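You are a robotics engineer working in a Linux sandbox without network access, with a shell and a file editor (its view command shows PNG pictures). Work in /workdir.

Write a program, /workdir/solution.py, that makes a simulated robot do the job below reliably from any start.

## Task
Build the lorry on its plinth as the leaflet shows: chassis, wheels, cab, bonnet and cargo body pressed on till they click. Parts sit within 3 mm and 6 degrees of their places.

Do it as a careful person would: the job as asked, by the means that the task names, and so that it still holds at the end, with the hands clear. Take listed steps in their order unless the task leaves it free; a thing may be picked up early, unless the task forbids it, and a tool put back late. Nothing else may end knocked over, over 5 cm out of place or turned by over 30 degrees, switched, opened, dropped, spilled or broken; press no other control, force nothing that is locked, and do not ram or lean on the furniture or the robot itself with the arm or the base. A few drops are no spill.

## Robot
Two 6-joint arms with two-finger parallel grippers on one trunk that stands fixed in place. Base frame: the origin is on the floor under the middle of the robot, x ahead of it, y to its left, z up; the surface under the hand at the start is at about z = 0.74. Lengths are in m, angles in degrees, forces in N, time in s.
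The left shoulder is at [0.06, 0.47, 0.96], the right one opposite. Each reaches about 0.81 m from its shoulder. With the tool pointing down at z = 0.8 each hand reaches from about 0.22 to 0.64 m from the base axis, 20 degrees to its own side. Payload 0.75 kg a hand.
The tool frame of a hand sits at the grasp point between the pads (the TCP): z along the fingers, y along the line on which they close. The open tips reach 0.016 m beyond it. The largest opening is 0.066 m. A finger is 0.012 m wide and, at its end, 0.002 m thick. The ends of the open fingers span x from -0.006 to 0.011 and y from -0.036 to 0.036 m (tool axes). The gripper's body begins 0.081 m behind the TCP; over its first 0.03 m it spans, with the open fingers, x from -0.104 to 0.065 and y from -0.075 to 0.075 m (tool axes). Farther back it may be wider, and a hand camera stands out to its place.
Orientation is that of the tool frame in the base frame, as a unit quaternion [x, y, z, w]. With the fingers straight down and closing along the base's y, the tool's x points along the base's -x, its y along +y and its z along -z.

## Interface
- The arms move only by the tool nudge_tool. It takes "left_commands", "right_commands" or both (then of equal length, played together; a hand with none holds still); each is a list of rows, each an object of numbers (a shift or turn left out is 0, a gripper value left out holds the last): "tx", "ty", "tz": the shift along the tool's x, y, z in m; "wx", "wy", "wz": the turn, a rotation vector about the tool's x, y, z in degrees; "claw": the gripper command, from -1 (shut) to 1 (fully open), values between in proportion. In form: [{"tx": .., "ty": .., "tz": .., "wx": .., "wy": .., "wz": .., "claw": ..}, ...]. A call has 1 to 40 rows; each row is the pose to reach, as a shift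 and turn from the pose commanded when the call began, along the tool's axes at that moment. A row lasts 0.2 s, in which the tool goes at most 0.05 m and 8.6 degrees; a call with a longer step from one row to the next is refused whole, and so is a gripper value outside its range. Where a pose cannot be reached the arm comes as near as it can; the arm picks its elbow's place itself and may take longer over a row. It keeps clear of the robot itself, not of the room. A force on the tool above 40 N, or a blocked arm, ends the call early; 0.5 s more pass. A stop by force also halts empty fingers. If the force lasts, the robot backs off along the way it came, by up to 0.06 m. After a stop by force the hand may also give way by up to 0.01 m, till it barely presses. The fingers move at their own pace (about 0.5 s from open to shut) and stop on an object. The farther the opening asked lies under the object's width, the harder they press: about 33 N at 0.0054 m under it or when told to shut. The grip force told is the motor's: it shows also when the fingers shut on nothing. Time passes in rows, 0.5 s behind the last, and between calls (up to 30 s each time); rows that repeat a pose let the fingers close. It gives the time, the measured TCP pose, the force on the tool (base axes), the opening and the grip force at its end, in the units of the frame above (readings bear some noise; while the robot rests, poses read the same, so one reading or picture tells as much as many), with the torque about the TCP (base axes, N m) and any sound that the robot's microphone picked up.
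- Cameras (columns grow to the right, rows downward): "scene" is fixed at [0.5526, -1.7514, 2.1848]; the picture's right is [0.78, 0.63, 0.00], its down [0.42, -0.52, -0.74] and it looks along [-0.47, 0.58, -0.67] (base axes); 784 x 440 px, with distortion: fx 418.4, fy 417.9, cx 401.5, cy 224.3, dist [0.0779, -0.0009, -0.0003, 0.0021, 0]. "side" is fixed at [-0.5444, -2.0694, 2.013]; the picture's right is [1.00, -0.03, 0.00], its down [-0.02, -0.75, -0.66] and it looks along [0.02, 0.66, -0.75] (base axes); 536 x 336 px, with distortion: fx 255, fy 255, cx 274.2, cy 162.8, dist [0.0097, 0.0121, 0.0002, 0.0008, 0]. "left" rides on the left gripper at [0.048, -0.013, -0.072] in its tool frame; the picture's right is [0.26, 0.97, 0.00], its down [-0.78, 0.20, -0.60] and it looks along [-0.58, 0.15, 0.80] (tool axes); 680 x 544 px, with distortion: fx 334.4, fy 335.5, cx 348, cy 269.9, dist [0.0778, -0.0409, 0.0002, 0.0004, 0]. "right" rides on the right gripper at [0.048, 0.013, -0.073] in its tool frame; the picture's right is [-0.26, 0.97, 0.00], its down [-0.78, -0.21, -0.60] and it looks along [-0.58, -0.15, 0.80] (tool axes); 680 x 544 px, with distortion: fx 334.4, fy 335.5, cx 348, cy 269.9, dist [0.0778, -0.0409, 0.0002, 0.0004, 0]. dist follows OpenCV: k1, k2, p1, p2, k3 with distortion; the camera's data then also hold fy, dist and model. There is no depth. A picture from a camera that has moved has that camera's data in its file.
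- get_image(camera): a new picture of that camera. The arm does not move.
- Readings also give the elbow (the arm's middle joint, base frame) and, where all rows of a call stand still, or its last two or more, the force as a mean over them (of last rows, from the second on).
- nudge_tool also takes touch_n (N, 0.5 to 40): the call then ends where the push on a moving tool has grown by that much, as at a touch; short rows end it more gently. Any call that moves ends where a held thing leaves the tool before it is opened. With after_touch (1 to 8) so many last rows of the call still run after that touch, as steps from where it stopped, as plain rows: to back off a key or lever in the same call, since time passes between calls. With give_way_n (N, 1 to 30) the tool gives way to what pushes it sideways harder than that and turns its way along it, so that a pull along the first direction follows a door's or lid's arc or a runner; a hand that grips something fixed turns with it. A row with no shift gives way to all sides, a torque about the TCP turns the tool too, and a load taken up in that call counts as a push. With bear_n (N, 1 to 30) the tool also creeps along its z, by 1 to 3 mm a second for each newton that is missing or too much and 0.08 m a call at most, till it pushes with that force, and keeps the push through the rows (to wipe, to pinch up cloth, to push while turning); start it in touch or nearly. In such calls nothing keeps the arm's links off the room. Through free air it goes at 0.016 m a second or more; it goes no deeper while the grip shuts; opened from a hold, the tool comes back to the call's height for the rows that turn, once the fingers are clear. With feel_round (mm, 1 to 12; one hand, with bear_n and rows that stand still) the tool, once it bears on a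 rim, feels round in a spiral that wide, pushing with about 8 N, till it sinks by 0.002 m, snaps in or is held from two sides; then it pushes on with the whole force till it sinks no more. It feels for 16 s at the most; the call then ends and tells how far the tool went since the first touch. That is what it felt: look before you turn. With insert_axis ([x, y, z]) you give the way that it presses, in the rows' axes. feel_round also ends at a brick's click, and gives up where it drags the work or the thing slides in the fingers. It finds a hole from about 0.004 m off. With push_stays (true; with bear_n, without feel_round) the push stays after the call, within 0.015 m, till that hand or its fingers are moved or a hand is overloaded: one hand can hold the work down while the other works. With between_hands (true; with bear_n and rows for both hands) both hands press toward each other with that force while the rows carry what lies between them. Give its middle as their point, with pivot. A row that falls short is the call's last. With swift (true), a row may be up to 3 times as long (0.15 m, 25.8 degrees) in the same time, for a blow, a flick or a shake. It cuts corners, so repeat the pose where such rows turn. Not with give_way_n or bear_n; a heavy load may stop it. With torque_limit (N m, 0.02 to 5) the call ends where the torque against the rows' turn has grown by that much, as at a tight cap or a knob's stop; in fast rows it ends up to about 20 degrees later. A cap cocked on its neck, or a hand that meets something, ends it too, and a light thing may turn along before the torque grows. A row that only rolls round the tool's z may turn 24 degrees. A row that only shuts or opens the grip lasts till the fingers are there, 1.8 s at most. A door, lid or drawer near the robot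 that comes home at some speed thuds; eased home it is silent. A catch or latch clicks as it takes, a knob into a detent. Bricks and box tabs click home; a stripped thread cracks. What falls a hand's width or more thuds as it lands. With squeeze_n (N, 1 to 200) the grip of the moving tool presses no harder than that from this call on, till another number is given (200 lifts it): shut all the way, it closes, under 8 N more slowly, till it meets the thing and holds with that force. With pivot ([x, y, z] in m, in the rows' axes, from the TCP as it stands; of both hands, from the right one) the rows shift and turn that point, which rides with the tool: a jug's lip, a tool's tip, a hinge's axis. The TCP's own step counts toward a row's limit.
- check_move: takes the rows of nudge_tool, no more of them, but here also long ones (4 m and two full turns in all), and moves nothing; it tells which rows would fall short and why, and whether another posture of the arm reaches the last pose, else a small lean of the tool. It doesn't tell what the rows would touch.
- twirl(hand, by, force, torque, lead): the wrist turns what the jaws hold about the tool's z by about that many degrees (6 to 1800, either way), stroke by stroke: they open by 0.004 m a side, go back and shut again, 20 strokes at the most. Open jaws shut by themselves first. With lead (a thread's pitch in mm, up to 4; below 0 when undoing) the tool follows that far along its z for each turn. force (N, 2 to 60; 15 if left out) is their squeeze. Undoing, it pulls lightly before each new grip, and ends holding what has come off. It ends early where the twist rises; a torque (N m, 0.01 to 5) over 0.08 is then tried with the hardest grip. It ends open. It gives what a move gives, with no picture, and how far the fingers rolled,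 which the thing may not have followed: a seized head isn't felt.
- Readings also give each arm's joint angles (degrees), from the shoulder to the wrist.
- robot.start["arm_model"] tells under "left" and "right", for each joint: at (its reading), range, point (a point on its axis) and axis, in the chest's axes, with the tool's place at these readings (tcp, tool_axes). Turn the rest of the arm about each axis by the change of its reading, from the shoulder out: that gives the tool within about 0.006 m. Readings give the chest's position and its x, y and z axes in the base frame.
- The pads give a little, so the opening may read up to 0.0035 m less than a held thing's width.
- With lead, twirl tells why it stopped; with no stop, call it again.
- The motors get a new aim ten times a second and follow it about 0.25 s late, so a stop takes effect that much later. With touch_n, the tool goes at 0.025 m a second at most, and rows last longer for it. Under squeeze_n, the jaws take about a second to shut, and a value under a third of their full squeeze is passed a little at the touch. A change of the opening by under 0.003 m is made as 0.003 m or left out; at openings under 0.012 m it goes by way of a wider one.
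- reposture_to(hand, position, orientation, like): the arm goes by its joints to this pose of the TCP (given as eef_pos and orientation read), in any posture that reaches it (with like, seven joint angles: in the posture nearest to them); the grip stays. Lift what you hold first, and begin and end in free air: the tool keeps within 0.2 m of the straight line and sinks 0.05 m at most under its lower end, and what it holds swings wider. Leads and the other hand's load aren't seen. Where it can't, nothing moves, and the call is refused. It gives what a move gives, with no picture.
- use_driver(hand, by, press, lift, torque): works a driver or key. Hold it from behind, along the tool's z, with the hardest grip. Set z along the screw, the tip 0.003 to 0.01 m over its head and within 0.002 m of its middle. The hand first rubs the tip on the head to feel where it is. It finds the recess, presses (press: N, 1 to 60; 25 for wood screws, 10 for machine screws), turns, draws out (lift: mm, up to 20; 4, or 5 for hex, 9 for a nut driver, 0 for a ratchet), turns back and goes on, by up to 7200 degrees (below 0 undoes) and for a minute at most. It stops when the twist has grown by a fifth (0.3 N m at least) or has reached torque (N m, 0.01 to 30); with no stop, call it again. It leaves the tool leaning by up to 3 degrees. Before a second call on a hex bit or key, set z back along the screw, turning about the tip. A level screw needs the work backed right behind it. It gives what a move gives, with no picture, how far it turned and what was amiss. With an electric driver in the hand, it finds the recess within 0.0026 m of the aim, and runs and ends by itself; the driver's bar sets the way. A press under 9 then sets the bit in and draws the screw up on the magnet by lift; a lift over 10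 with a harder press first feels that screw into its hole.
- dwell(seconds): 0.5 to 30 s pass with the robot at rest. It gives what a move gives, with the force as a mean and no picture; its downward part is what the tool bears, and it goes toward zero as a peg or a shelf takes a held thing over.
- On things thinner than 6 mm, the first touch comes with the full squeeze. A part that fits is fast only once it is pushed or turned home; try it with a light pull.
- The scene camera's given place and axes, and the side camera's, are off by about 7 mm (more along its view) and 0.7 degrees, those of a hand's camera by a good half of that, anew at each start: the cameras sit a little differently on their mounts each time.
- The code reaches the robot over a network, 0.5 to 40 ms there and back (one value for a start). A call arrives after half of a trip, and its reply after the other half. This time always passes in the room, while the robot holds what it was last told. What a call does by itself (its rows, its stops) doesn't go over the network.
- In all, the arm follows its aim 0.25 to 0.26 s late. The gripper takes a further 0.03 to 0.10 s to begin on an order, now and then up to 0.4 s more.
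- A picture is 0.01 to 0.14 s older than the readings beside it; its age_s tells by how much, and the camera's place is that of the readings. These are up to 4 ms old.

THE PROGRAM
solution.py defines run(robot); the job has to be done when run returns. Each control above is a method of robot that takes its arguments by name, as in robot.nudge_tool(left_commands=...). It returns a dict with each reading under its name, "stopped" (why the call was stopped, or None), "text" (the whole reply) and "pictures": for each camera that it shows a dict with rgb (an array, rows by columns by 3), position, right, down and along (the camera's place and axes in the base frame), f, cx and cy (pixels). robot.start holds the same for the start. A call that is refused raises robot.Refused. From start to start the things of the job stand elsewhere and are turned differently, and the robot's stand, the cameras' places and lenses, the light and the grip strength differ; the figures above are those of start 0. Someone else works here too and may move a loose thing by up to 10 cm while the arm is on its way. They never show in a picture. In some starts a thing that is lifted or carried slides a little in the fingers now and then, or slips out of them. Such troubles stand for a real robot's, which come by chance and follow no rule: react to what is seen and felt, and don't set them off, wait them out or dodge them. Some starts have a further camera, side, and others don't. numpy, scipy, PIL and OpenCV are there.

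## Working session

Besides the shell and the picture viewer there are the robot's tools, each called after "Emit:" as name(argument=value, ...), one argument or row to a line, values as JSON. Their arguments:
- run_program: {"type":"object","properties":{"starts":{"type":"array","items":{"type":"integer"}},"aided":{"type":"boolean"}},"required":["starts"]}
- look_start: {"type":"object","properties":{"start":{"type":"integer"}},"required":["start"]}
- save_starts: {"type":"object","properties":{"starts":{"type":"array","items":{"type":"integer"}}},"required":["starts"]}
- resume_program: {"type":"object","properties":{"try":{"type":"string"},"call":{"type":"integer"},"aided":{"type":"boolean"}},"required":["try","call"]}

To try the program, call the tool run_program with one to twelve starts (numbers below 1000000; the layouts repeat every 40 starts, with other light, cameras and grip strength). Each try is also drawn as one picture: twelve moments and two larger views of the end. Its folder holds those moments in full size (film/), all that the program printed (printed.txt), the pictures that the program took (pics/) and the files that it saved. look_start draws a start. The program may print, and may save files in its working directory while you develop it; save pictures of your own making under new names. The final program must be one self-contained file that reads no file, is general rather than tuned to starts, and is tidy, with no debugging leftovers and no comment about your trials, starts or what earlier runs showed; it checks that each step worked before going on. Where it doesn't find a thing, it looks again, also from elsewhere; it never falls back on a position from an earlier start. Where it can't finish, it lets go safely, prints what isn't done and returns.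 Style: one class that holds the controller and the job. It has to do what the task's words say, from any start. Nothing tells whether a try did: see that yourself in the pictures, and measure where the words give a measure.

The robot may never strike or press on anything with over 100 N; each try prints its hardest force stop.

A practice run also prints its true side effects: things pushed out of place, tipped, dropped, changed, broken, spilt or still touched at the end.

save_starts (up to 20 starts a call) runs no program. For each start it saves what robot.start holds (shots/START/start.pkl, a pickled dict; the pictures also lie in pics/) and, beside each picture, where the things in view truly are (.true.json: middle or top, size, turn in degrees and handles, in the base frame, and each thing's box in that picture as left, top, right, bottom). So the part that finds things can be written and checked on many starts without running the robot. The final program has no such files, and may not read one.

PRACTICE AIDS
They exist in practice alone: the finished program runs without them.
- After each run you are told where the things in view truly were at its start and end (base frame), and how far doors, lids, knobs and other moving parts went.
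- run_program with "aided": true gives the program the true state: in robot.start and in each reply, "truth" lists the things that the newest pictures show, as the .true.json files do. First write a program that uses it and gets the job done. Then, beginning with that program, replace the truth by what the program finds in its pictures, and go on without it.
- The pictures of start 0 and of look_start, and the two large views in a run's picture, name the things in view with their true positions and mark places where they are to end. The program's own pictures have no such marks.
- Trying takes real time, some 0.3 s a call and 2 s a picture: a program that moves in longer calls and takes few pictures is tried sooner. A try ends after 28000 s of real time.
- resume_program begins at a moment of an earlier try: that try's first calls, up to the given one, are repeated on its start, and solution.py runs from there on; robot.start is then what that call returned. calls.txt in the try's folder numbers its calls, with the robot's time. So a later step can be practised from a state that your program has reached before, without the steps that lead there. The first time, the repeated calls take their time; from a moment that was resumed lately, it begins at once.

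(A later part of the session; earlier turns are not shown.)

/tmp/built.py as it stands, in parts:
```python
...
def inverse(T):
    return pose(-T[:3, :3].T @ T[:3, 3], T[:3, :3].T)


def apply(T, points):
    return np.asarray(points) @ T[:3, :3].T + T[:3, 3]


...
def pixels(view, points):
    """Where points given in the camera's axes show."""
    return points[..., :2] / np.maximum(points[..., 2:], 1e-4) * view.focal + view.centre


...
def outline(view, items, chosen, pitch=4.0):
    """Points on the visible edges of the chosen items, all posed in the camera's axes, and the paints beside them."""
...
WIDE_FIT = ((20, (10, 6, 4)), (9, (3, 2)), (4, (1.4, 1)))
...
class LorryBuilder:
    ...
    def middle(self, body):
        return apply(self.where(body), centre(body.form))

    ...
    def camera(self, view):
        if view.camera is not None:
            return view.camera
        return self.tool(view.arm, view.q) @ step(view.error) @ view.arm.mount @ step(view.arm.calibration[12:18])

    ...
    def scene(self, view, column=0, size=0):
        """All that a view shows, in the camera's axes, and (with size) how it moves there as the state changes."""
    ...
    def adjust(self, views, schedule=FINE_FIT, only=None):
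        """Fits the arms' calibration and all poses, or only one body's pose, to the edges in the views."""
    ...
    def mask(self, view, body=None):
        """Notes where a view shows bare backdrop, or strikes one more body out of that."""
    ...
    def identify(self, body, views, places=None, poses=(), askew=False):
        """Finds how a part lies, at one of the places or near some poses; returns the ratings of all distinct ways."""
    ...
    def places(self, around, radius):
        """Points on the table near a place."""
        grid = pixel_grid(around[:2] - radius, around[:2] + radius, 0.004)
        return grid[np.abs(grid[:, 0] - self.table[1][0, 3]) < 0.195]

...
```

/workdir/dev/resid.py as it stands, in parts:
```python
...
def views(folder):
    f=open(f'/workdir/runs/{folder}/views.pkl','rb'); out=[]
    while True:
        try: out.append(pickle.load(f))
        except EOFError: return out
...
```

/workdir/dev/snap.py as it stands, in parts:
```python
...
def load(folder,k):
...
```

```bash
cd /workdir && grep -E "judge (steering|seat)" runs/028_start66/log.txt | cut -c1-200 | head -14;  grep -E "9 steering" runs/028_start66/log.txt | grep -v judge | head -5 | cut -c1-150; grep -oE "stee:[0-9.]+/[0-9]+" runs/028_start66/log.txt | tr '\n' ' ' | cut -c1-700; sed -n '/8 bonnet: result/,/9 steering: SETB/p' runs/028_start66/log.txt | grep look | cut -c1-20 | tr '\n' ' '
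```

```text
   96 survey: judge seat found True sure True at [499.  473.3 770.1] up [-0.  0. 10.] | 598(c499 s0.53 n463) 354(c390 s0.41 n466) 57(c218 s0.23 n506) 45(c186 s0.22 n420) 
   96 survey: judge seat found True sure True at [378.8 506.3 760.7] up [-0.  0. 10.] | 361(c390 s0.42 n465) 24(c189 s0.19 n404) -3(c143 s0.19 n452) -4(c115 s0.20 n437) 
   96 survey: judge steering found False sure False at [299.7 511.4 749.1] up [ -2. -10.   1.] | 96(c155 s0.32 n252) 47(c144 s0.24 n249) -21(c15 s0.17 n202) -78(c138 s0.07 n424) 
 1128 9 steering: judge steering found False sure False at [299.5 511.4 749. ] up [ -2. -10.   1.] | 60(c134 s0.28 n377) 15(c120 s0.21 n347) -20(c23 s0.10 n127) -27(c20 s0.06 n124) 
 1148 9 steering: judge steering found False sure False at [299.6 511.6 749.1] up [ -2. -10.   1.] | 381(c646 s0.31 n668) 167(c507 s0.23 n598) 1(c10 s0.19 n23) -23(c-23 s0.14 n152) 
 1181 9 steering: judge steering found False sure False at [295.8 141.3 761.3] up [ -2. -10.   1.] | 6(c78 s0.22 n303) 6(c11 s0.30 n44) -1(c44 s0.22 n231) -10(c90 s0.17 n279) 
 1205 9 steering: judge steering found False sure False at [285.3 141.8 761. ] up [ -2. -10.   1.] | 2(c62 s0.22 n283) -10(c70 s0.18 n271) -15(c56 s0.16 n227) -15(c-1 s0.11 n82) 
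 1247 9 steering: judge steering found False sure False at [305.8  34.1 761.7] up [ -2. -10.   1.] | 4(c19 s0.24 n64) 0(c-27 s0.00 n0) -6(c19 s0.17 n94) -7(c19 s0.14 n76) 
 1289 9 steering: judge steering found False sure False at [308.1  37.1 761.6] up [ -2. -10.   1.] | -2(c-192 s0.23 n31) -4(c-155 s0.19 n37) -15(c-6 s0.20 n167) -29(c24 s0.04 n117) 
 1322 9 steering: judge steering found False sure False at [275.2 180.1 873.6] up [ -1. -10.  -2.] | 6(c6 s0.33 n97) 6(c6 s0.32 n124) 0(c1 s0.00 n0) 0(c0 s0.00 n0) 
 1359 9 steering: judge steering found False sure False at [286.  144.2 757.8] up [  2. -10.  -2.] | 7(c54 s0.24 n248) 6(c56 s0.22 n224) -3(c88 s0.19 n295) -9(c79 s0.17 n265) 
 1391 9 steering: judge steering found False sure False at [295.1 144.7 768.8] up [-6. -8.  1.] | -19(c46 s0.20 n350) -24(c-210 s0.09 n119) -25(c51 s0.17 n340) -25(c-47 s0.22 n336) 
 1430 9 steering: judge steering found False sure False at [295.1 144.7 768.8] up [-6. -8.  1.] | 0(c-57 s0.00 n0) -0(c19 s0.22 n91) -6(c25 s0.13 n65) -6(c25 s0.11 n62) 
 1471 9 steering: judge steering found False sure False at [288.1 148.2 768.1] up [-6. -8.  1.] | -17(c1 s0.19 n171) -20(c14 s0.06 n89) -21(c12 s0.03 n80) -25(c32 s0.06 n123) 
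 1289 9 steering: SETBACK RuntimeError('the steering is nowhere to be seen') 
 1471 9 steering: SETBACK RuntimeError('the steering is nowhere to be seen') 
 1649 9 steering: SETBACK RuntimeError('the steering is nowhere to be seen') 
 1835 9 steering: SETBACK RuntimeError('the steering is nowhere to be seen') 
 2034 9 steering: SETBACK RuntimeError('the steering is nowhere to be seen') 
  look [147] tool [0   look [148] tool [0   look [149] tool [-   look [150] tool [    look [151] tool [0   look [152] tool [    look [153] tool [    look [154] tool [-   look [155] tool [-   look [156] tool [-   look [157] tool [    look [158] tool [    look [159] tool [-   look [160] tool [    look [161] tool [-   look [162] tool [-   look [163] tool [-   look [164] tool [  
```

```bash
cd /workdir && cat dev/zoom.py; cat > dev/zs.py <<'E'
"""zoom on a part after identify in the given views: folder index x y z k..."""
from snap import *
folder,index=sys.argv[1],int(sys.argv[2]); spot=np.array(list(map(float,sys.argv[3:6])))/1000; ks=list(map(int,sys.argv[6:])); views=[]
for k in ks:
    b,arm,view,tag=load(folder,k); body=b.parts[index]; body.hidden=True
    b.adjust([view],WIDE_FIT); view.camera=b.camera(view); b.mask(view); views.append(view)
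body.hidden=False
fits=b.identify(body,views,b.places(spot,0.02),[],True)
print([(round(f.rating),round(f.colours),round(f.score,2),f.seen) for f in fits],b.middle(body)*1e3,body.T[2,:3]); pickle.dump(body.T,open('/tmp/T.pkl','wb'))
out=[]
for view in views:
    items,owners=b.scene(view); e=outline(view,items,[i for i,o in enumerate(owners) if o is body],1.0)
    c=pixels(view,apply(inverse(view.camera),b.middle(body))[None])[0]; r=75; s=440/(2*r)
    M=np.array([[s,0,220-c[0]*s],[0,s,220-c[1]*s]]); im=cv2.warpAffine(np.ascontiguousarray((255*np.clip(view.rgb/255,0,1)**0.6).astype(np.uint8)[...,::-1]),M,(440,440),flags=cv2.INTER_CUBIC); raw=im.copy()
    for u,v in (e.uv-c)*s+220:
        if 0<=u<439 and 0<=v<439: im[int(v+.5),int(u+.5)]=(0,255,255)
    out.append(np.vstack([raw,im]))
cv2.imwrite('/tmp/ov.png',np.hstack(out))
E
dev/py zs.py 028_start66 9 299.5 511.4 749 150 151 152
```

```text
"""zoom.py folder index(part) k1 k2.. : crops round a part, raw and with the fitted outline (state of the NEXT view)"""
from snap import *
import pickle
folder,index=sys.argv[1],int(sys.argv[2]); ims=[]
for k in map(int,sys.argv[3:]):
    b,arm,view,tag=load(folder,k); view.noise=VIEW_NOISE/5; b.adjust([view]); body=b.parts[index]
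    P=apply(inverse(b.camera(view))@b.where(body),np.vstack(body.form.corners)); uv=pixels(view,P); c=(uv.min(0)+uv.max(0))/2; h=np.ptp(uv,axis=0).max()/2*1.5+4
    size=440; s=size/(2*h); M=np.array([[s,0,-s*(c[0]-h)],[0,s,-s*(c[1]-h)]]); im=cv2.warpAffine(view.rgb,M,(size,size),flags=cv2.INTER_CUBIC)
    im=(255*np.clip(im/160,0,1)**0.6).astype(np.uint8); items,owners=b.scene(view)
    e=outline(view,items,[i for i,o in enumerate(owners) if o is not None],max(1.0,7/s))
    for u,v in e.uv@M[:,:2].T+M[:,2]: cv2.circle(im,(int(round(u)),int(round(v))),1,(255,0,255),-1)
    cv2.putText(im,'%d %.2f'%(k,body.score),(5,20),0,0.6,(0,255,0),2); ims.append(im)
sheet(ims,3,'/tmp/ov.png')
[(380, 648, np.float64(0.31), 670), (166, 511, np.float64(0.23), 601), (-4, -78, np.float64(0.19), 34), (-7, 20, np.float64(0.13), 74)] [299.59 511.65 749.  ] [-0.19 -0.98  0.11]
```

View /tmp/ov.png

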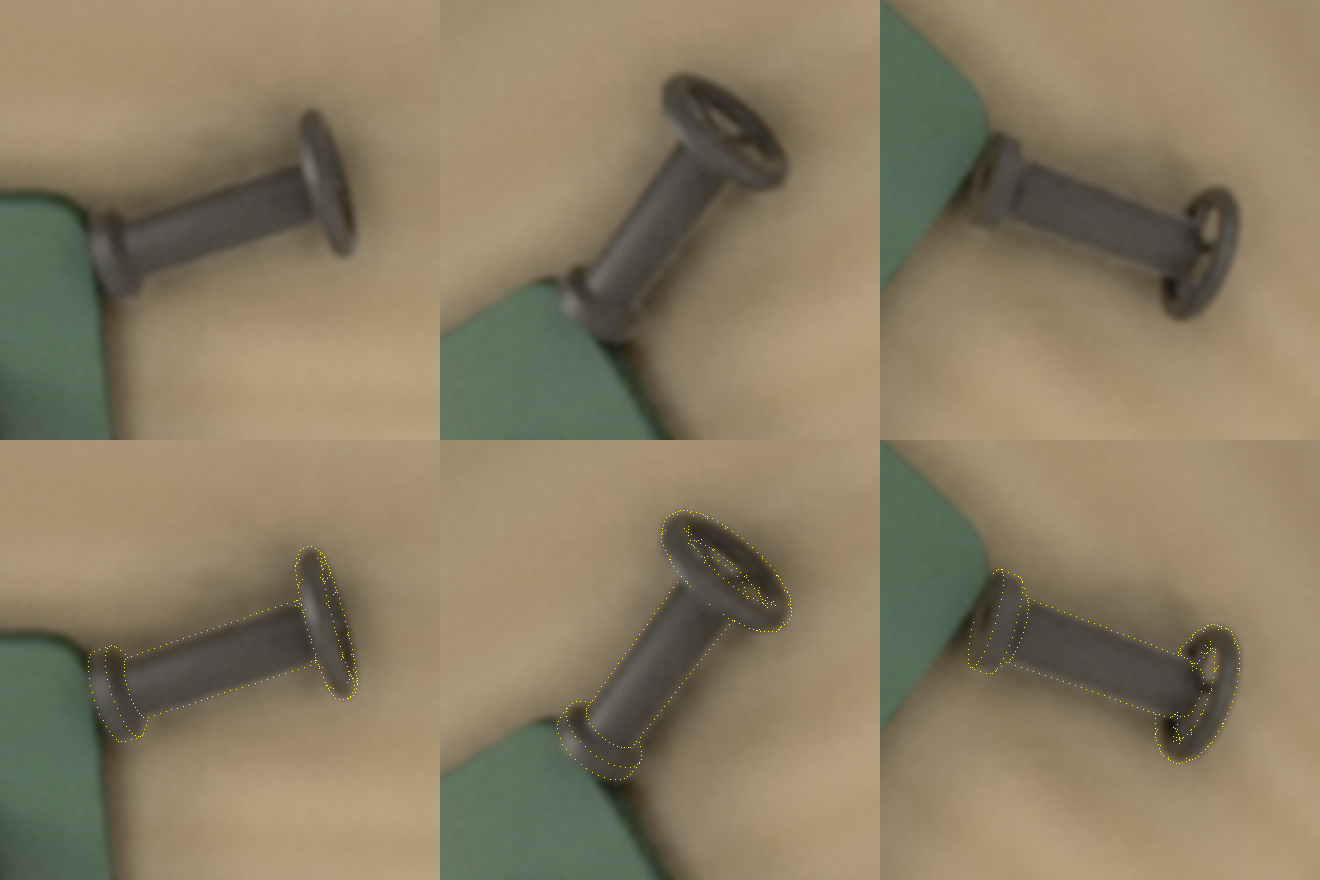

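```bash
cd /workdir && sed -n 1,156p src/c_see.py; sed -n '/^def shape/,/^def /p;/^def outline/,/^def /p' src/a_geo.py
```

```text
# ---------------------------------------------------------------- pictures

def tones(rgb):
    """Log brightness and two log colour ratios."""
    return np.log(np.asarray(rgb, np.float32) + 8) @ np.float32([[1 / 3, 1, -0.5], [1 / 3, -1, -0.5], [1 / 3, 0, 1]])


def develop(picture):
    """A picture freed of lens distortion, with its gradients and tones."""
    K = np.array([[picture['f'], 0, picture['cx']], [0, picture['fy'], picture['cy']], [0, 0, 1.0]])
    size = picture['rgb'].shape[1::-1]
    maps = cv2.initUndistortRectifyMap(K, np.array(picture['dist'], float), None, K, size, cv2.CV_32FC1)
    rgb = cv2.remap(picture['rgb'].astype(np.float32), *maps, cv2.INTER_CUBIC, borderMode=cv2.BORDER_REPLICATE)
    rgb = cv2.GaussianBlur(np.maximum(rgb, 0), (0, 0), 0.6)
    opponent = rgb @ np.float32([[1 / 3, 1.2, -0.5], [1 / 3, -1.2, -0.5], [1 / 3, 0, 1]])
    inside = (maps[0] > 3) & (maps[0] < size[0] - 4) & (maps[1] > 3) & (maps[1] < size[1] - 4)
    return Record(rgb=rgb, tones=tones(rgb), focal=K.diagonal()[:2], centre=K[:2, 2], size=size, usable=inside,
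                  dx=cv2.Sobel(opponent, -1, 1, 0, scale=1 / 8), dy=cv2.Sobel(opponent, -1, 0, 1, scale=1 / 8),
                  cast=np.zeros(3, np.float32))


def pixels(view, points):
    """Where points given in the camera's axes show."""
    return points[..., :2] / np.maximum(points[..., 2:], 1e-4) * view.focal + view.centre


def sight(view, uv):
    return unit(np.concatenate([(uv - view.centre) / view.focal, np.ones(uv.shape[:-1] + (1,))], -1))


def pixel_grid(low, high, pitch):
    return np.stack(np.meshgrid(*[np.arange(a, b, pitch, float) for a, b in zip(low, high)]), -1).reshape(-1, 2)


def usable(view, uv):
    u, v = np.clip(np.rint(uv[..., 0]), 0, view.size[0] - 1), np.clip(np.rint(uv[..., 1]), 0, view.size[1] - 1)
    return view.usable[v.astype(int), u.astype(int)]


def sample(image, uv):
    grid = uv.reshape(len(uv), -1, 2).astype(np.float32)
    return cv2.remap(image, grid, None, cv2.INTER_LINEAR, borderMode=cv2.BORDER_REPLICATE).reshape(uv.shape[:-1] + (-1,))


def outline(view, items, chosen, pitch=4.0):
    """Points on the visible edges of the chosen items, all posed in the camera's axes, and the paints beside them."""
    found = []
    for index in chosen:
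        form, T = items[index]
        eye = form.points + T[:3, 3] @ T[:3, :3]
        facing = (form.faces @ eye[..., None])[..., 0] < 0
        sharp = (form.faces[:, 0] * form.faces[:, 1]).sum(1) < 0.88
        k = np.flatnonzero((facing[:, 0] != facing[:, 1]) | facing[:, 0] & sharp)
        points = apply(T, form.points[k])
        uv = pixels(view, points)
        along = pixels(view, points + form.tangents[k] @ T[:3, :3].T * form.lengths[k, None]) - uv
        keep = (points[:, 2] > 0.02) & usable(view, uv) & (form.lottery[k] * pitch < np.linalg.norm(along, axis=1))
        found.append((np.full(keep.sum(), index), k[keep], points[keep], uv[keep], unit(along[keep, ::-1] * [1, -1])))
    item, k, points, uv, normal = map(np.concatenate, zip(*found))
    hit = cast(items, np.zeros(3), sight(view, np.concatenate([uv, uv - 1.4 * normal, uv + 1.4 * normal])))
    t, paint, facet = hit.t.reshape(3, -1), hit.paint.reshape(3, -1)[1:], hit.normal.reshape(3, -1, 3)[1:]
    distance = np.linalg.norm(points, axis=1)
    differs = (paint[0] != paint[1]) | ((facet[0] * facet[1]).sum(1) < 0.85) | (np.abs(t[1] - t[2]) > 0.008)
    own = hit.item.reshape(3, -1)[1:] == item
    keep = (t[0] > distance - 0.0004) & differs & own.any(0) & ~((t[1:] < distance - 0.004) & (~own | (t[1:] < distance - 0.03))).any(0)
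    return Record(item=item[keep], index=k[keep], points=points[keep], uv=uv[keep], normal=normal[keep],
                  paint=paint.T[keep], own=own.T[keep])


def likeness(view, seen, paint):
    """How well tones seen fit a paint, from 0 to 1; paint -1 stands for anything."""
    error = (seen - view.cast - TONES[paint]) / SPREADS[paint]
    return np.where(paint < 0, 0.5, (1 + (error * error).sum(-1) / 6) ** -3)


def edge_candidates(view, edges, reach):
    """For each edge point the best few picture edges along its normal: their offsets and merits."""
    offsets = np.arange(-reach - 1, reach + 1.1)
    normal, tangent = edges.normal[:, None], edges.normal[:, None, ::-1] * [1, -1]
    line = edges.uv[:, None] + offsets[:, None] * normal
    dx, dy = (sum(sample(g, line + s * tangent) for s in (-1.3, 0, 1.3)) / 3 for g in (view.dx, view.dy))
    across = np.linalg.norm(dx * normal[..., :1] + dy * normal[..., 1:], axis=2)
    along = np.linalg.norm(dx * tangent[..., :1] + dy * tangent[..., 1:], axis=2)
    before, here, after = across[:, :-2], across[:, 1:-1], across[:, 2:]
    where = offsets[1:-1] + 0.5 * (before - after) / np.minimum(before - 2 * here + after, -1e-6)
    line = line[:, 1:-1]
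    merit = (here > before) * (here >= after) * usable(view, line) * here ** 2 / (here ** 2 + 5 + 12 * along[:, 1:-1] ** 2)
    for side in (0, 1):
        seen = sample(view.tones, line + (4 * side - 2) * normal)
        merit = merit * (0.15 + 0.85 * likeness(view, seen, edges.paint[:, side, None]))
    best = np.argsort(-merit, axis=1)[:, :2 + reach // 4]
    return np.clip(np.take_along_axis(where, best, 1), -99, 99), np.take_along_axis(merit, best, 1)


def edge_rates(view, edges):
    """How far each edge point moves along its normal, in pixels, for a small motion in the camera's axes."""
    n, p = edges.normal * view.focal, edges.points
    pull = np.c_[n, -(n * p[:, :2]).sum(1) / p[:, 2]] / p[:, 2:]
    return np.c_[pull, np.cross(p, pull)]


def assign(offsets, merits, expected, blur):
    """Soft choice among the candidates: the offset to aim at and the trust in it."""
    weights = merits * np.exp(-0.5 * ((offsets - expected[:, None]) / np.reshape(blur, (-1, 1))) ** 2)
    total = weights.sum(1)
    return (weights * offsets).sum(1) / (total + 1e-12), total / (total + 0.08)


def plausibility(view, paint, strictness=1.0):
    """The log likelihood of a paint at every other pixel."""
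    error = (view.tones[::2, ::2].reshape(-1, 3) - view.cast - TONES[paint]) / SPREADS[paint] * np.float32([1, strictness, strictness])
    return -3 * np.log1p((error * error).sum(-1) / 6)


def evidence(view, form):
    """For a shape's paints, maps of how much better they explain the picture than the known backdrop does."""
    maps = np.zeros((len(PAINTS),) + view.usable[::2, ::2].shape, np.float32)
    for paint in set(form.paints):
        maps[paint] = (np.clip(plausibility(view, paint) - view.backdrop, -3, 2) * view.open).reshape(maps.shape[1:])
    return maps * view.usable[::2, ::2]


def support(view, maps, camera, form, middles, turns, count=None):
    """The evidence, in pixels, that a shape has its middle at each of many points with the given turns."""
    eyes = np.einsum('hi,hij->hj', camera[:3, 3] - middles, turns)
    aspect = (eyes @ DIRECTIONS.T).argmax(1)
    points = form.aspects.points[aspect, :count] @ np.float32(np.swapaxes(turns, 1, 2) @ camera[:3, :3])
    points += np.float32(apply(inverse(camera), middles))[:, None]
    u, v = (np.clip(points[..., k] / np.maximum(points[..., 2], 0.01) * np.float32(view.focal[k] / 2) + np.float32(view.centre[k] / 2 + 0.5),
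                    0, maps.shape[2 - k] - 1).astype(int) for k in (0, 1))
    return maps[form.aspects.paints[aspect, :count], v, u].mean(1) * form.aspects.areas[aspect] * view.focal.prod() / (eyes ** 2).sum(1)


def coverage(view, maps, form, T):
    """The evidence, in pixels, for a shape posed in the camera's axes."""
    uv = pixels(view, apply(T, np.vstack(form.corners))) / 2
    low, high = (np.clip(corner, 0, maps.shape[:0:-1]).astype(int) for corner in (uv.min(0), uv.max(0) + 1))
    pitch = 1 + int(max(high - low) / 100)
    grid = pixel_grid(low, high, pitch).astype(int)
    paint = cast([(form, T)], np.zeros(3), sight(view, 2 * grid)).paint
    return 4 * pitch ** 2 * maps[paint, grid[:, 1], grid[:, 0]][paint >= 0].sum()


def distinct(kind, size, middles, turns, count):
    """The indices of the first few poses that differ clearly from those before them."""
    axes = turns[:, :, 2] if kind in ROUND else turns.reshape(-1, 9) / np.sqrt(2)
    kept, left = [], np.arange(len(middles))
    while len(left) and len(kept) < count:
        kept.append(left[0])
        apart = np.linalg.norm(axes[left] - axes[left[0]], axis=1)
        if kind in REVERSIBLE:
            apart = np.minimum(apart, np.linalg.norm(axes[left] - axes[left[0]] * np.tile([-1, -1, 1], 3), axis=1))
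        left = left[(apart > 0.6) | (np.linalg.norm(middles[left] - middles[left[0]], axis=1) > 0.015 + 0.15 * size)]
    return kept
def shape(solids, spacing=0.001):
    """Face planes for ray casting and points along all edges."""
    planes, corners, rows = [], [], []
    for index, (a, b, _) in enumerate(solids):
        a, b, n = a / 1000, b / 1000, len(a)
        a2, b2 = np.roll(a, -1, 0), np.roll(b, -1, 0)
        normals = unit(np.vstack([np.cross(b2 - a, b - a2), np.cross(a, a2).sum(0), np.cross(b, b2).sum(0)]))
        corners.append(np.vstack([a, b]))
        middles = np.vstack([(a + a2 + b + b2) / 4, a.mean(0), b.mean(0)])
        normals *= np.sign(((middles - corners[-1].mean(0)) * normals).sum(1))[:, None]
        planes.append(np.c_[normals, (normals * middles).sum(1)][np.arange(22) % (n + 2)])
        for i in range(n):
            for p, q, other in ((a[i], a2[i], n), (b[i], b2[i], n + 1), (a[i], b[i], (i - 1) % n)):
                length = np.linalg.norm(q - p)
                count = max(1, round(length / spacing))
                along = (np.arange(count)[:, None] + 0.5) / count
                facts = np.r_[unit(q - p), normals[i], normals[other], index, length / count]
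                rows.append(np.c_[p + along * (q - p), np.tile(facts, (count, 1))])
    rows, every = np.vstack(rows), np.vstack(corners)
    return Record(planes=np.array(planes), corners=corners, paints=np.array([PAINTS.index(s[2]) for s in solids]),
                  lows=np.array([c.min(0) for c in corners]), highs=np.array([c.max(0) for c in corners]),
                  low=every.min(0), high=every.max(0), size=np.linalg.norm(np.ptp(every, axis=0)),
                  points=rows[:, :3], tangents=rows[:, 3:6],
                  faces=rows[:, 6:12].reshape(-1, 2, 3), solid=rows[:, 12].astype(int), lengths=rows[:, 13],
                  lottery=np.arange(len(rows)) * 0.6180339887 % 1)


def centre(form):
```

```bash
cd /workdir && wc -l src/*.py && cat src/e_state.py
```

```text
   175 src/a_geo.py
   155 src/b_parts.py
   156 src/c_see.py
   175 src/d_arm.py
   319 src/e_state.py
   250 src/f_find.py
   292 src/g_move.py
   200 src/h_plan.py
   598 src/i_job.py
  2320 total


# ---------------------------------------------------------------- the controller and the job

# How far an arm may be off: its joints' zeros, their sag, its camera's seat, and its joints in the present posture.
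CALIBRATION = np.radians([1.5, 1, 1, 2.5, 2, 2.5] + [0.01, 0.5, 0.5, 0.3, 0.3, 0.01] + [0.17] * 3 + [0.4] * 3 + [0.12] * 6)
VIEW_NOISE = np.array([0.0003] * 3 + [0.001] * 3)
# How a part slips in the fingers, a slab slides and a part tumbles: millimetres and degrees.
SLIP, SLIDE, TUMBLE = np.array([[[4, 0.4, 4], [2, 16, 2]], [[10, 10, 0.1], [0.02, 0.02, 3]], [[3, 3, 3], [8, 8, 8]]])
GOOD_FIT = 0.45
WIDE_FIT = ((20, (10, 6, 4)), (9, (3, 2)), (4, (1.4, 1)))
WIDEST_FIT = ((32, (18, 12, 8)),) + WIDE_FIT
FINE_FIT = ((10, (5, 3, 2)), (4, (1.4, 1)))
# Views of the left mat, mirrored for the right one: offset, direction, distance and the wrist's spin.
MAT_VIEWS = [((0, 0, 0), (0.4, 0, -1), 0.44, 0), ((0, 0, 0), (0.3, -0.4, -1), 0.38, 100), ((0, 0.02, 0), (0.35, 0.2, -1), 0.38, -100),
             ((0.07, 0.05, 0), (0.35, 0, -1), 0.29, 0), ((-0.07, 0.04, 0), (-0.1, 0, -1), 0.29, 0),
             ((0, -0.23, 0), (0.35, -0.55, -1), 0.38, 40)]
LARGE = 0.09
# Rounds of a search by colours: how many points of a part count, how many poses are kept and how far they are varied.
SIFTINGS = [(30, 120, 0.12), (60, 60, 0.06), (60, 30, 0.03), (150, 16, 0.015), (150, 12, 0.008)]
HOVER, LIFT, PICK_PLAY, DROP_PLAY = 0.045, 0.03, 0.005, 0.0
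REGRASP_COST, HANDOVER_COST, EASY_MEETING, AWKWARD = 7, 3, 4, 5
# The plinth is towed before the cab covers the chassis, and no nearer than the seats allow. Before these steps:
# how far the left arm may have to stretch to the rear axle, and how far the plinth may come forward of the mats.
TOWS, NEAREST_STATION = {1: (0.675, 0.08), 4: (0.578, 0.11), 7: (0.578, 0.133)}, 0.38
# Pushing it back: the bumper's edge, the fingers' edge and opening, and how far it can go sideways for each metre.
BUMPER, FINGER_EDGE, PUSHING_WIDTH, SIDEWAYS = (-0.144, 0, 0.0228), np.array([0.0105, 0, 0.0057]), 0.06, 0.13
# Views of one spot: direction, mirrored for the right arm, and the wrist's spin.
SPOT_VIEWS = [((0.35, 0, -1), 0), ((0.2, -0.6, -1), 100), ((-0.1, 0.45, -1), -100)]
CLICK_FORCES, BRACE_FORCES = (8, 14, 19, 24, 28, 32, 32), (8, 16, 22, 25)
# In newtons: the squeeze on a mat's edges, the drag of a mat and of the plinth, and the downward push in towing.
SQUEEZE, DRAGS, BEARING = 17, (7.5, 14), 8
# How far the command may run ahead of a creeping hand: along its way, at the mouth of a hole, and sideways.
LEADS = 0.007, 0.003, 0.007
PARK = np.array([0, -22, 118, 0, 80, 0.0])


class LorryBuilder:
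    """Finds the parts with the hand cameras, and fits them one by one in the leaflet's order."""

    def __init__(self, robot):
        self.robot = robot
        self.forms = {kind: shape(solids) for kind, solids in kit_solids().items()}
        self.forms.update(blade=shape(finger_solids()[:1]), knuckle=shape(finger_solids()[1:], 0.1),
                          hand=shape(hand_solids(), 9),
                          forearm=shape([box(span(45), span(45), (0, 300), 'finger')], 9))
        for name, side in (('left', 1), ('right', -1)):
            self.forms.update({name + ' mat': shape(mat_solids(side)), name + ' stands': shape(mat_solids(side)[1:], 9)})
        self.platform = shape([box((-400, 180), span(600), (600, 840), 'finger')], 9), np.eye(4)
        self.furniture = [(shape(solids, 9), pose((0.34, 0.32, TABLE))) for solids in furniture_solids()]
        self.table = self.furniture[0]
        self.finger_skin = np.vstack([skin(finger_solids()[:1], 3.5), skin(finger_solids()[1:], 10)])
        self.hand_skin = skin(hand_solids(), 14)
        self.hand_corners = (points := self.hand_balls(0.01)[0])[ConvexHull(points).vertices]
        for kind in PINCHES:
            form = self.forms[kind]
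            form.aspects, form.rests, form.grasps = aspects(form), rests(form, kind in ROUND), self.grasps(kind)
        self.covariance = np.diag(np.tile(CALIBRATION, 2) ** 2)
        self.pokes = downward_turns()
        self.bodies, self.mats, self.parts, self.plinth = [], [], [], None
        self.snaps, self.pops, self.sprung, self.undone = 0, 0, np.zeros((2, 3)), []
        self.random = np.random.default_rng(0)
        self.scatter = np.vstack([np.zeros(3), self.random.normal(size=(400, 3))])
        self.arms = self.left, self.right = [
            Record(name=name, side=side, slot=slot, calibration=np.zeros(24), mount=camera_mount(side), command=None,
                   lag=np.array([[-0.15, -1.5, -0.45, -0.1, -0.3, -0.2], [0.15, -0.05, 0.4, 0.1, 0.2, 0.2]]),
                   q=PARK, parent=None, claw=1.0, held=None, grip=0.0, adrift=True)
            for name, side, slot in (('left', 1, 0), ('right', -1, 24))]
        for arm in self.arms:
            tools = offering_poses()
            costs = self.awkwardness(arm, tools, 0 * Z) + 8 * (tools[:, 2, 3] - tools[0, 2, 3])
            arm.offers = tools[costs < 6], costs[costs < 6]
        self.read(robot.start)

    # ------------------------------------------------------------ what is known: arms, cameras and bodies

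    def read(self, reply):
        self.reply = reply
        for arm in self.arms:
            turned = Rotation.from_quat(reply[arm.name + '_orientation']).as_matrix()
            arm.reading = pose(reply[arm.name + '_eef_pos'], turned)
            q = fused(arm.side, arm.reading, np.delete(reply[arm.name + '_joint angles'], 2) - JOINT_ZERO)
            self.fade(arm, np.linalg.norm(q - arm.q))
            arm.q, arm.width, arm.force = q, reply[arm.name + '_gripper_width'], np.array(reply[arm.name + '_force'])
        for sound in re.findall(r'heard:.*', reply['text']):
            self.snaps += sound.count('snap') + sound.count('click')
            self.pops += sound.count('pop')
            if 'pop' in sound:
                self.sprung = np.array([apply(self.tool(arm), PINCH_POINT) for arm in self.arms])

    def fade(self, arm, degrees):
        """Forgets an arm's error in its last posture as it moves away from that."""
        k, kept = arm.slot + np.arange(18, 24), np.exp(-degrees / 60)
        arm.calibration[18:] *= kept
        self.covariance[k] *= kept
        self.covariance[:, k] *= kept
        self.covariance[k, k] += (1 - kept ** 2) * CALIBRATION[18:] ** 2

    @staticmethod
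    def fail(reason):
        raise RuntimeError(reason)

    def other(self, arm):
        return self.right if arm is self.left else self.left

    def misreading(self, arm, q):
        zero, sag, _, present = np.degrees(arm.calibration).reshape(4, 6)
        return zero + sag * gravity_load(arm.side, q) + present

    def tool(self, arm, q=None):
        """Where the tool truly is at a reading."""
        q = arm.q if q is None else q
        return forward(arm.side, q + self.misreading(arm, q)).tool

    def joints(self, arm, T):
        """The reading at which the tool truly is at T."""
        q = joints_for(arm.side, T)
        return q - self.misreading(arm, q)

    def add_body(self, kind):
        body = Record(kind=kind, form=self.forms[kind], slot=len(self.covariance), parent=None, T=np.eye(4),
                      found=False, hidden=False, sure=False, fitted=False, clicked=False, refused=False,
                      slid=False, score=0.0, seen=0, shunned=0.0, home=None)
        self.covariance = block_diag(self.covariance, np.eye(6))
        self.bodies.append(body)
        return body

    def doubt(self, body, millimetres, degrees):
        """Restarts a body's uncertainty, in its parent's axes."""
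        k = slice(body.slot, body.slot + 6)
        self.covariance[k], self.covariance[:, k] = 0, 0
        self.covariance[k, k] = np.diag(np.r_[np.ones(3) * millimetres / 1000, np.radians(np.ones(3) * degrees)] ** 2)

    def shake(self, body, millimetres, degrees):
        """Adds to a body's uncertainty."""
        k = np.arange(6) + body.slot
        self.covariance[k, k] += np.r_[np.ones(3) * millimetres / 1000, np.radians(np.ones(3) * degrees)] ** 2

    def where(self, thing):
        """The pose of a body, or of an arm's tool."""
        if not hasattr(thing, 'form'):
            return self.tool(thing)
        return thing.T if thing.parent is None else self.where(thing.parent) @ thing.T

    def rides(self, thing, carrier):
        return thing is not None and (thing is carrier or self.rides(thing.parent, carrier))

    def middle(self, body):
        return apply(self.where(body), centre(body.form))

    def attach(self, body, parent):
        """Lets a body ride on an arm, on another body or on nothing from now on."""
        T = self.where(body)
        body.parent, body.T = parent, np.eye(4)
        body.T = inverse(self.where(body)) @ T
        for arm in self.arms:
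            arm.held = body if arm is parent else None if arm.held is body else arm.held

    def items(self, but=()):
        return [(b.form, self.where(b)) for b in self.bodies if b.found and not any(b is other for other in but)]

    def correct(self, change):
        for arm in self.arms:
            arm.calibration += change[arm.slot:arm.slot + 24]
        for body in self.bodies:
            pivot = pose(apply(body.T, centre(body.form)))
            body.T = pivot @ step(change[body.slot:body.slot + 6]) @ inverse(pivot) @ body.T

    # ------------------------------------------------------------ looking

    def look(self, arms):
        """A view from each of the arms, once they are at rest."""
        self.read(self.robot.dwell(seconds=0.5))
        views = list(map(develop, [self.robot.get_image(camera=arm.name)['pictures'][arm.name] for arm in arms]))
        for arm, view in zip(arms, views):
            view.arm, view.q, view.opening, view.other = arm, arm.q, arm.width, self.limbs(self.other(arm))
            view.error, view.noise, view.camera = np.zeros(6), VIEW_NOISE, None
            fingers = np.median(view.tones[-100:-40, np.r_[10:60, -60:-10]], (0, 1))
            view.cast[1:] = (fingers - TONES[PAINTS.index('finger')])[1:]
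        return views

    def camera(self, view):
        if view.camera is not None:
            return view.camera
        return self.tool(view.arm, view.q) @ step(view.error) @ view.arm.mount @ step(view.arm.calibration[12:18])

    def fingers(self, T, opening):
        return [(self.forms[name], T @ pose(Y * flip * opening / 2, np.diag([1, flip, 1])))
                for flip in (1, -1) for name in ('blade', 'knuckle')]

    def scene(self, view, column=0, size=0):
        """All that a view shows, in the camera's axes, and (with size) how it moves there as the state changes."""
        arm, to_camera = view.arm, inverse(self.camera(view))
        tool = inverse(arm.mount @ step(arm.calibration[12:18]))
        items = self.fingers(tool, view.opening) + [(form, to_camera @ T) for form, T in view.other + [self.table]]
        owners = [arm, None, arm] + [None] * (len(items) - 3)
        for body in self.bodies:
            if body.found and not body.hidden:
                items.append((body.form, tool @ body.T if body.parent is arm else to_camera @ self.where(body)))
                owners.append(body)
        if not size:
            return items, owners
        on_hand = np.zeros((6, size))
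        on_hand[:, arm.slot + 12:arm.slot + 18] = -np.eye(6)
        in_room = on_hand - adjoint(to_camera) @ self.arm_rates(arm, view.q, size)
        in_room[:, column:column + 6] = -adjoint(tool)
        rates = []
        for owner, (_, T) in zip(owners, items):
            rates.append(on_hand if self.rides(owner, arm) else in_room)
            while owner is not None and owner is not arm:
                own = np.zeros((6, size))
                if hasattr(owner, 'form'):
                    T = T @ inverse(owner.T)
                    own[:, owner.slot:owner.slot + 6] = adjoint(T @ pose(apply(owner.T, centre(owner.form))))
                else:
                    own = adjoint(to_camera) @ self.arm_rates(owner, owner.q, size)
                rates[-1], owner = rates[-1] + own, owner.parent
        return items, owners, rates

    def arm_rates(self, arm, q, size):
        chain, rates = forward(arm.side, q + self.misreading(arm, q)), np.zeros((6, size))
        twists = np.c_[np.cross(chain.points, chain.axes), chain.axes].T
        rates[:, arm.slot:arm.slot + 24] = np.c_[twists, twists * gravity_load(arm.side, q), np.zeros((6, 6)), twists]
        return rates

    def balance(self, view):
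        """Takes the picture's exposure and colour cast from the surfaces that should show in it."""
        uv = pixel_grid((0, 0), view.size, 16)
        paint = cast(self.scene(view)[0], np.zeros(3), sight(view, uv)).paint
        known = np.isin(paint, [PAINTS.index(name) for name in ('mat', 'slate', 'olive', 'tan')]) & usable(view, uv)
        if known.sum() > 30:
            view.cast = np.median(sample(view.tones, uv[known]) - TONES[paint[known]], 0)

    def edge_terms(self, views, reach, only):
        """For each view and thing in it: its edge points' candidates, and how they move with the state."""
        terms, first = [], len(self.covariance)
        for k, view in enumerate(views):
            items, owners, rates = self.scene(view, first + 6 * k, first + 6 * len(views))
            chosen = [i for i, owner in enumerate(owners) if owner is not None and (only is None or self.rides(owner, only))]
            edges = outline(view, items, chosen, 3.0)
            if len(edges.uv):
                offsets, merits = edge_candidates(view, edges, reach)
                motion = edge_rates(view, edges)
                terms += [Record(owner=owners[i], offsets=offsets[m], merits=merits[m], motion=motion[m], rates=rates[i])
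                          for i, m in ((i, edges.item == i) for i in chosen) if m.any()]
        return terms

    def adjust(self, views, schedule=FINE_FIT, only=None):
        """Fits the arms' calibration and all poses, or only one body's pose, to the edges in the views."""
        first = len(self.covariance)
        prior = block_diag(self.covariance, *[np.diag(view.noise ** 2) for view in views])
        moved = np.concatenate([np.zeros(first)] + [view.error for view in views])
        free = np.arange(len(prior)) if only is None else only.slot + np.arange(6)
        information = np.linalg.inv(prior[np.ix_(free, free)])
        for reach, blurs in schedule:
            for view in views if only is None else ():
                self.balance(view)
            terms, change = self.edge_terms(views, reach, only), np.zeros(len(prior))
            for blur in np.repeat(blurs, 3):
                matrix, pull = information.copy(), -information @ moved[free]
                for term in terms:
                    aim, term.trust = assign(term.offsets, term.merits, term.motion @ (term.rates @ change), blur)
                    weights = term.trust * np.clip(term.trust.mean() * 6 - 1.2, 0.02, 1) / blur ** 2 / (1 + len(aim) / 80)
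                    rates, weighted = term.rates[:, free], term.motion.T * weights
                    matrix += rates.T @ (weighted @ term.motion @ rates)
                    pull += rates.T @ (weighted @ aim)
                change[free] = np.linalg.solve(matrix, pull)
            self.correct(change)
            moved += change
            for view, error in zip(views, moved[first:].reshape(-1, 6)):
                view.error = error.copy()
        if only is None:
            self.covariance = np.linalg.inv(matrix)[:first, :first]
        for body in self.bodies if only is None else [only]:
            body.seen, score = self.agreement(body, [term for term in terms if self.rides(term.owner, body)])
            kept = 0 if only else max(1 - body.seen / 100, 0)
            body.score = kept * body.score + (1 - kept) * score

    @staticmethod
    def agreement(body, terms):
        """The number of a body's edge points and their mean trust; a slab has to agree both along and across."""
        trust = np.concatenate([np.zeros(0)] + [term.trust for term in terms])
        score = trust.sum() / (len(trust) + 1)
        if terms and body.kind not in PINCHES:
            pulls = np.vstack([term.motion @ term.rates[:, body.slot:body.slot + 2] for term in terms]) ** 2
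            pulls /= pulls.sum(1, keepdims=True) + 1e-9
            score = min(score, *(trust @ pulls + 20 * score) / (pulls.sum(0) + 20) + 0.06)
        return len(trust), score

    def search(self, body, views):
        """Fits a body from other poses near its own, and keeps one that is clearly better."""
        held = any(body is arm.held for arm in self.arms)
        spread = SLIP if held else TUMBLE if body.kind in PINCHES else SLIDE
        pivot, start = pose(PINCH_POINT if held else apply(body.T, centre(body.form))), body.T
        best = 1.15 * max(body.score, 0.38 * (spread is SLIDE)) ** 2 * body.seen, start
        self.doubt(body, *spread)
        for shift, angles in self.random.normal(size=(10, 2, 3)) * spread:
            body.T = pivot @ step(np.r_[shift / 1000, np.radians(angles)]) @ inverse(pivot) @ start
            self.adjust(views, WIDE_FIT, only=body)
            best = max(best, (body.score ** 2 * body.seen, body.T), key=lambda fit: fit[0])
            if body.score > GOOD_FIT + 0.05 and best[1] is body.T:
                break
        body.T = best[1]
        self.doubt(body, *spread / 3)

    def observe(self, arms, schedule=FINE_FIT, suspects=()):
        """Fits all to a view from each of the arms; suspects that fit badly are tried in other poses."""
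        views = self.look(arms)
        for view in views:
            view.noise = VIEW_NOISE / 5
            self.fade(view.arm, 1)
        self.adjust(views, schedule)
        for body in suspects:
            if body.score < GOOD_FIT and body.seen > 40:
                self.search(body, views)
                self.adjust(views)
        for view in views:
            view.camera = self.camera(view)
        return views
```

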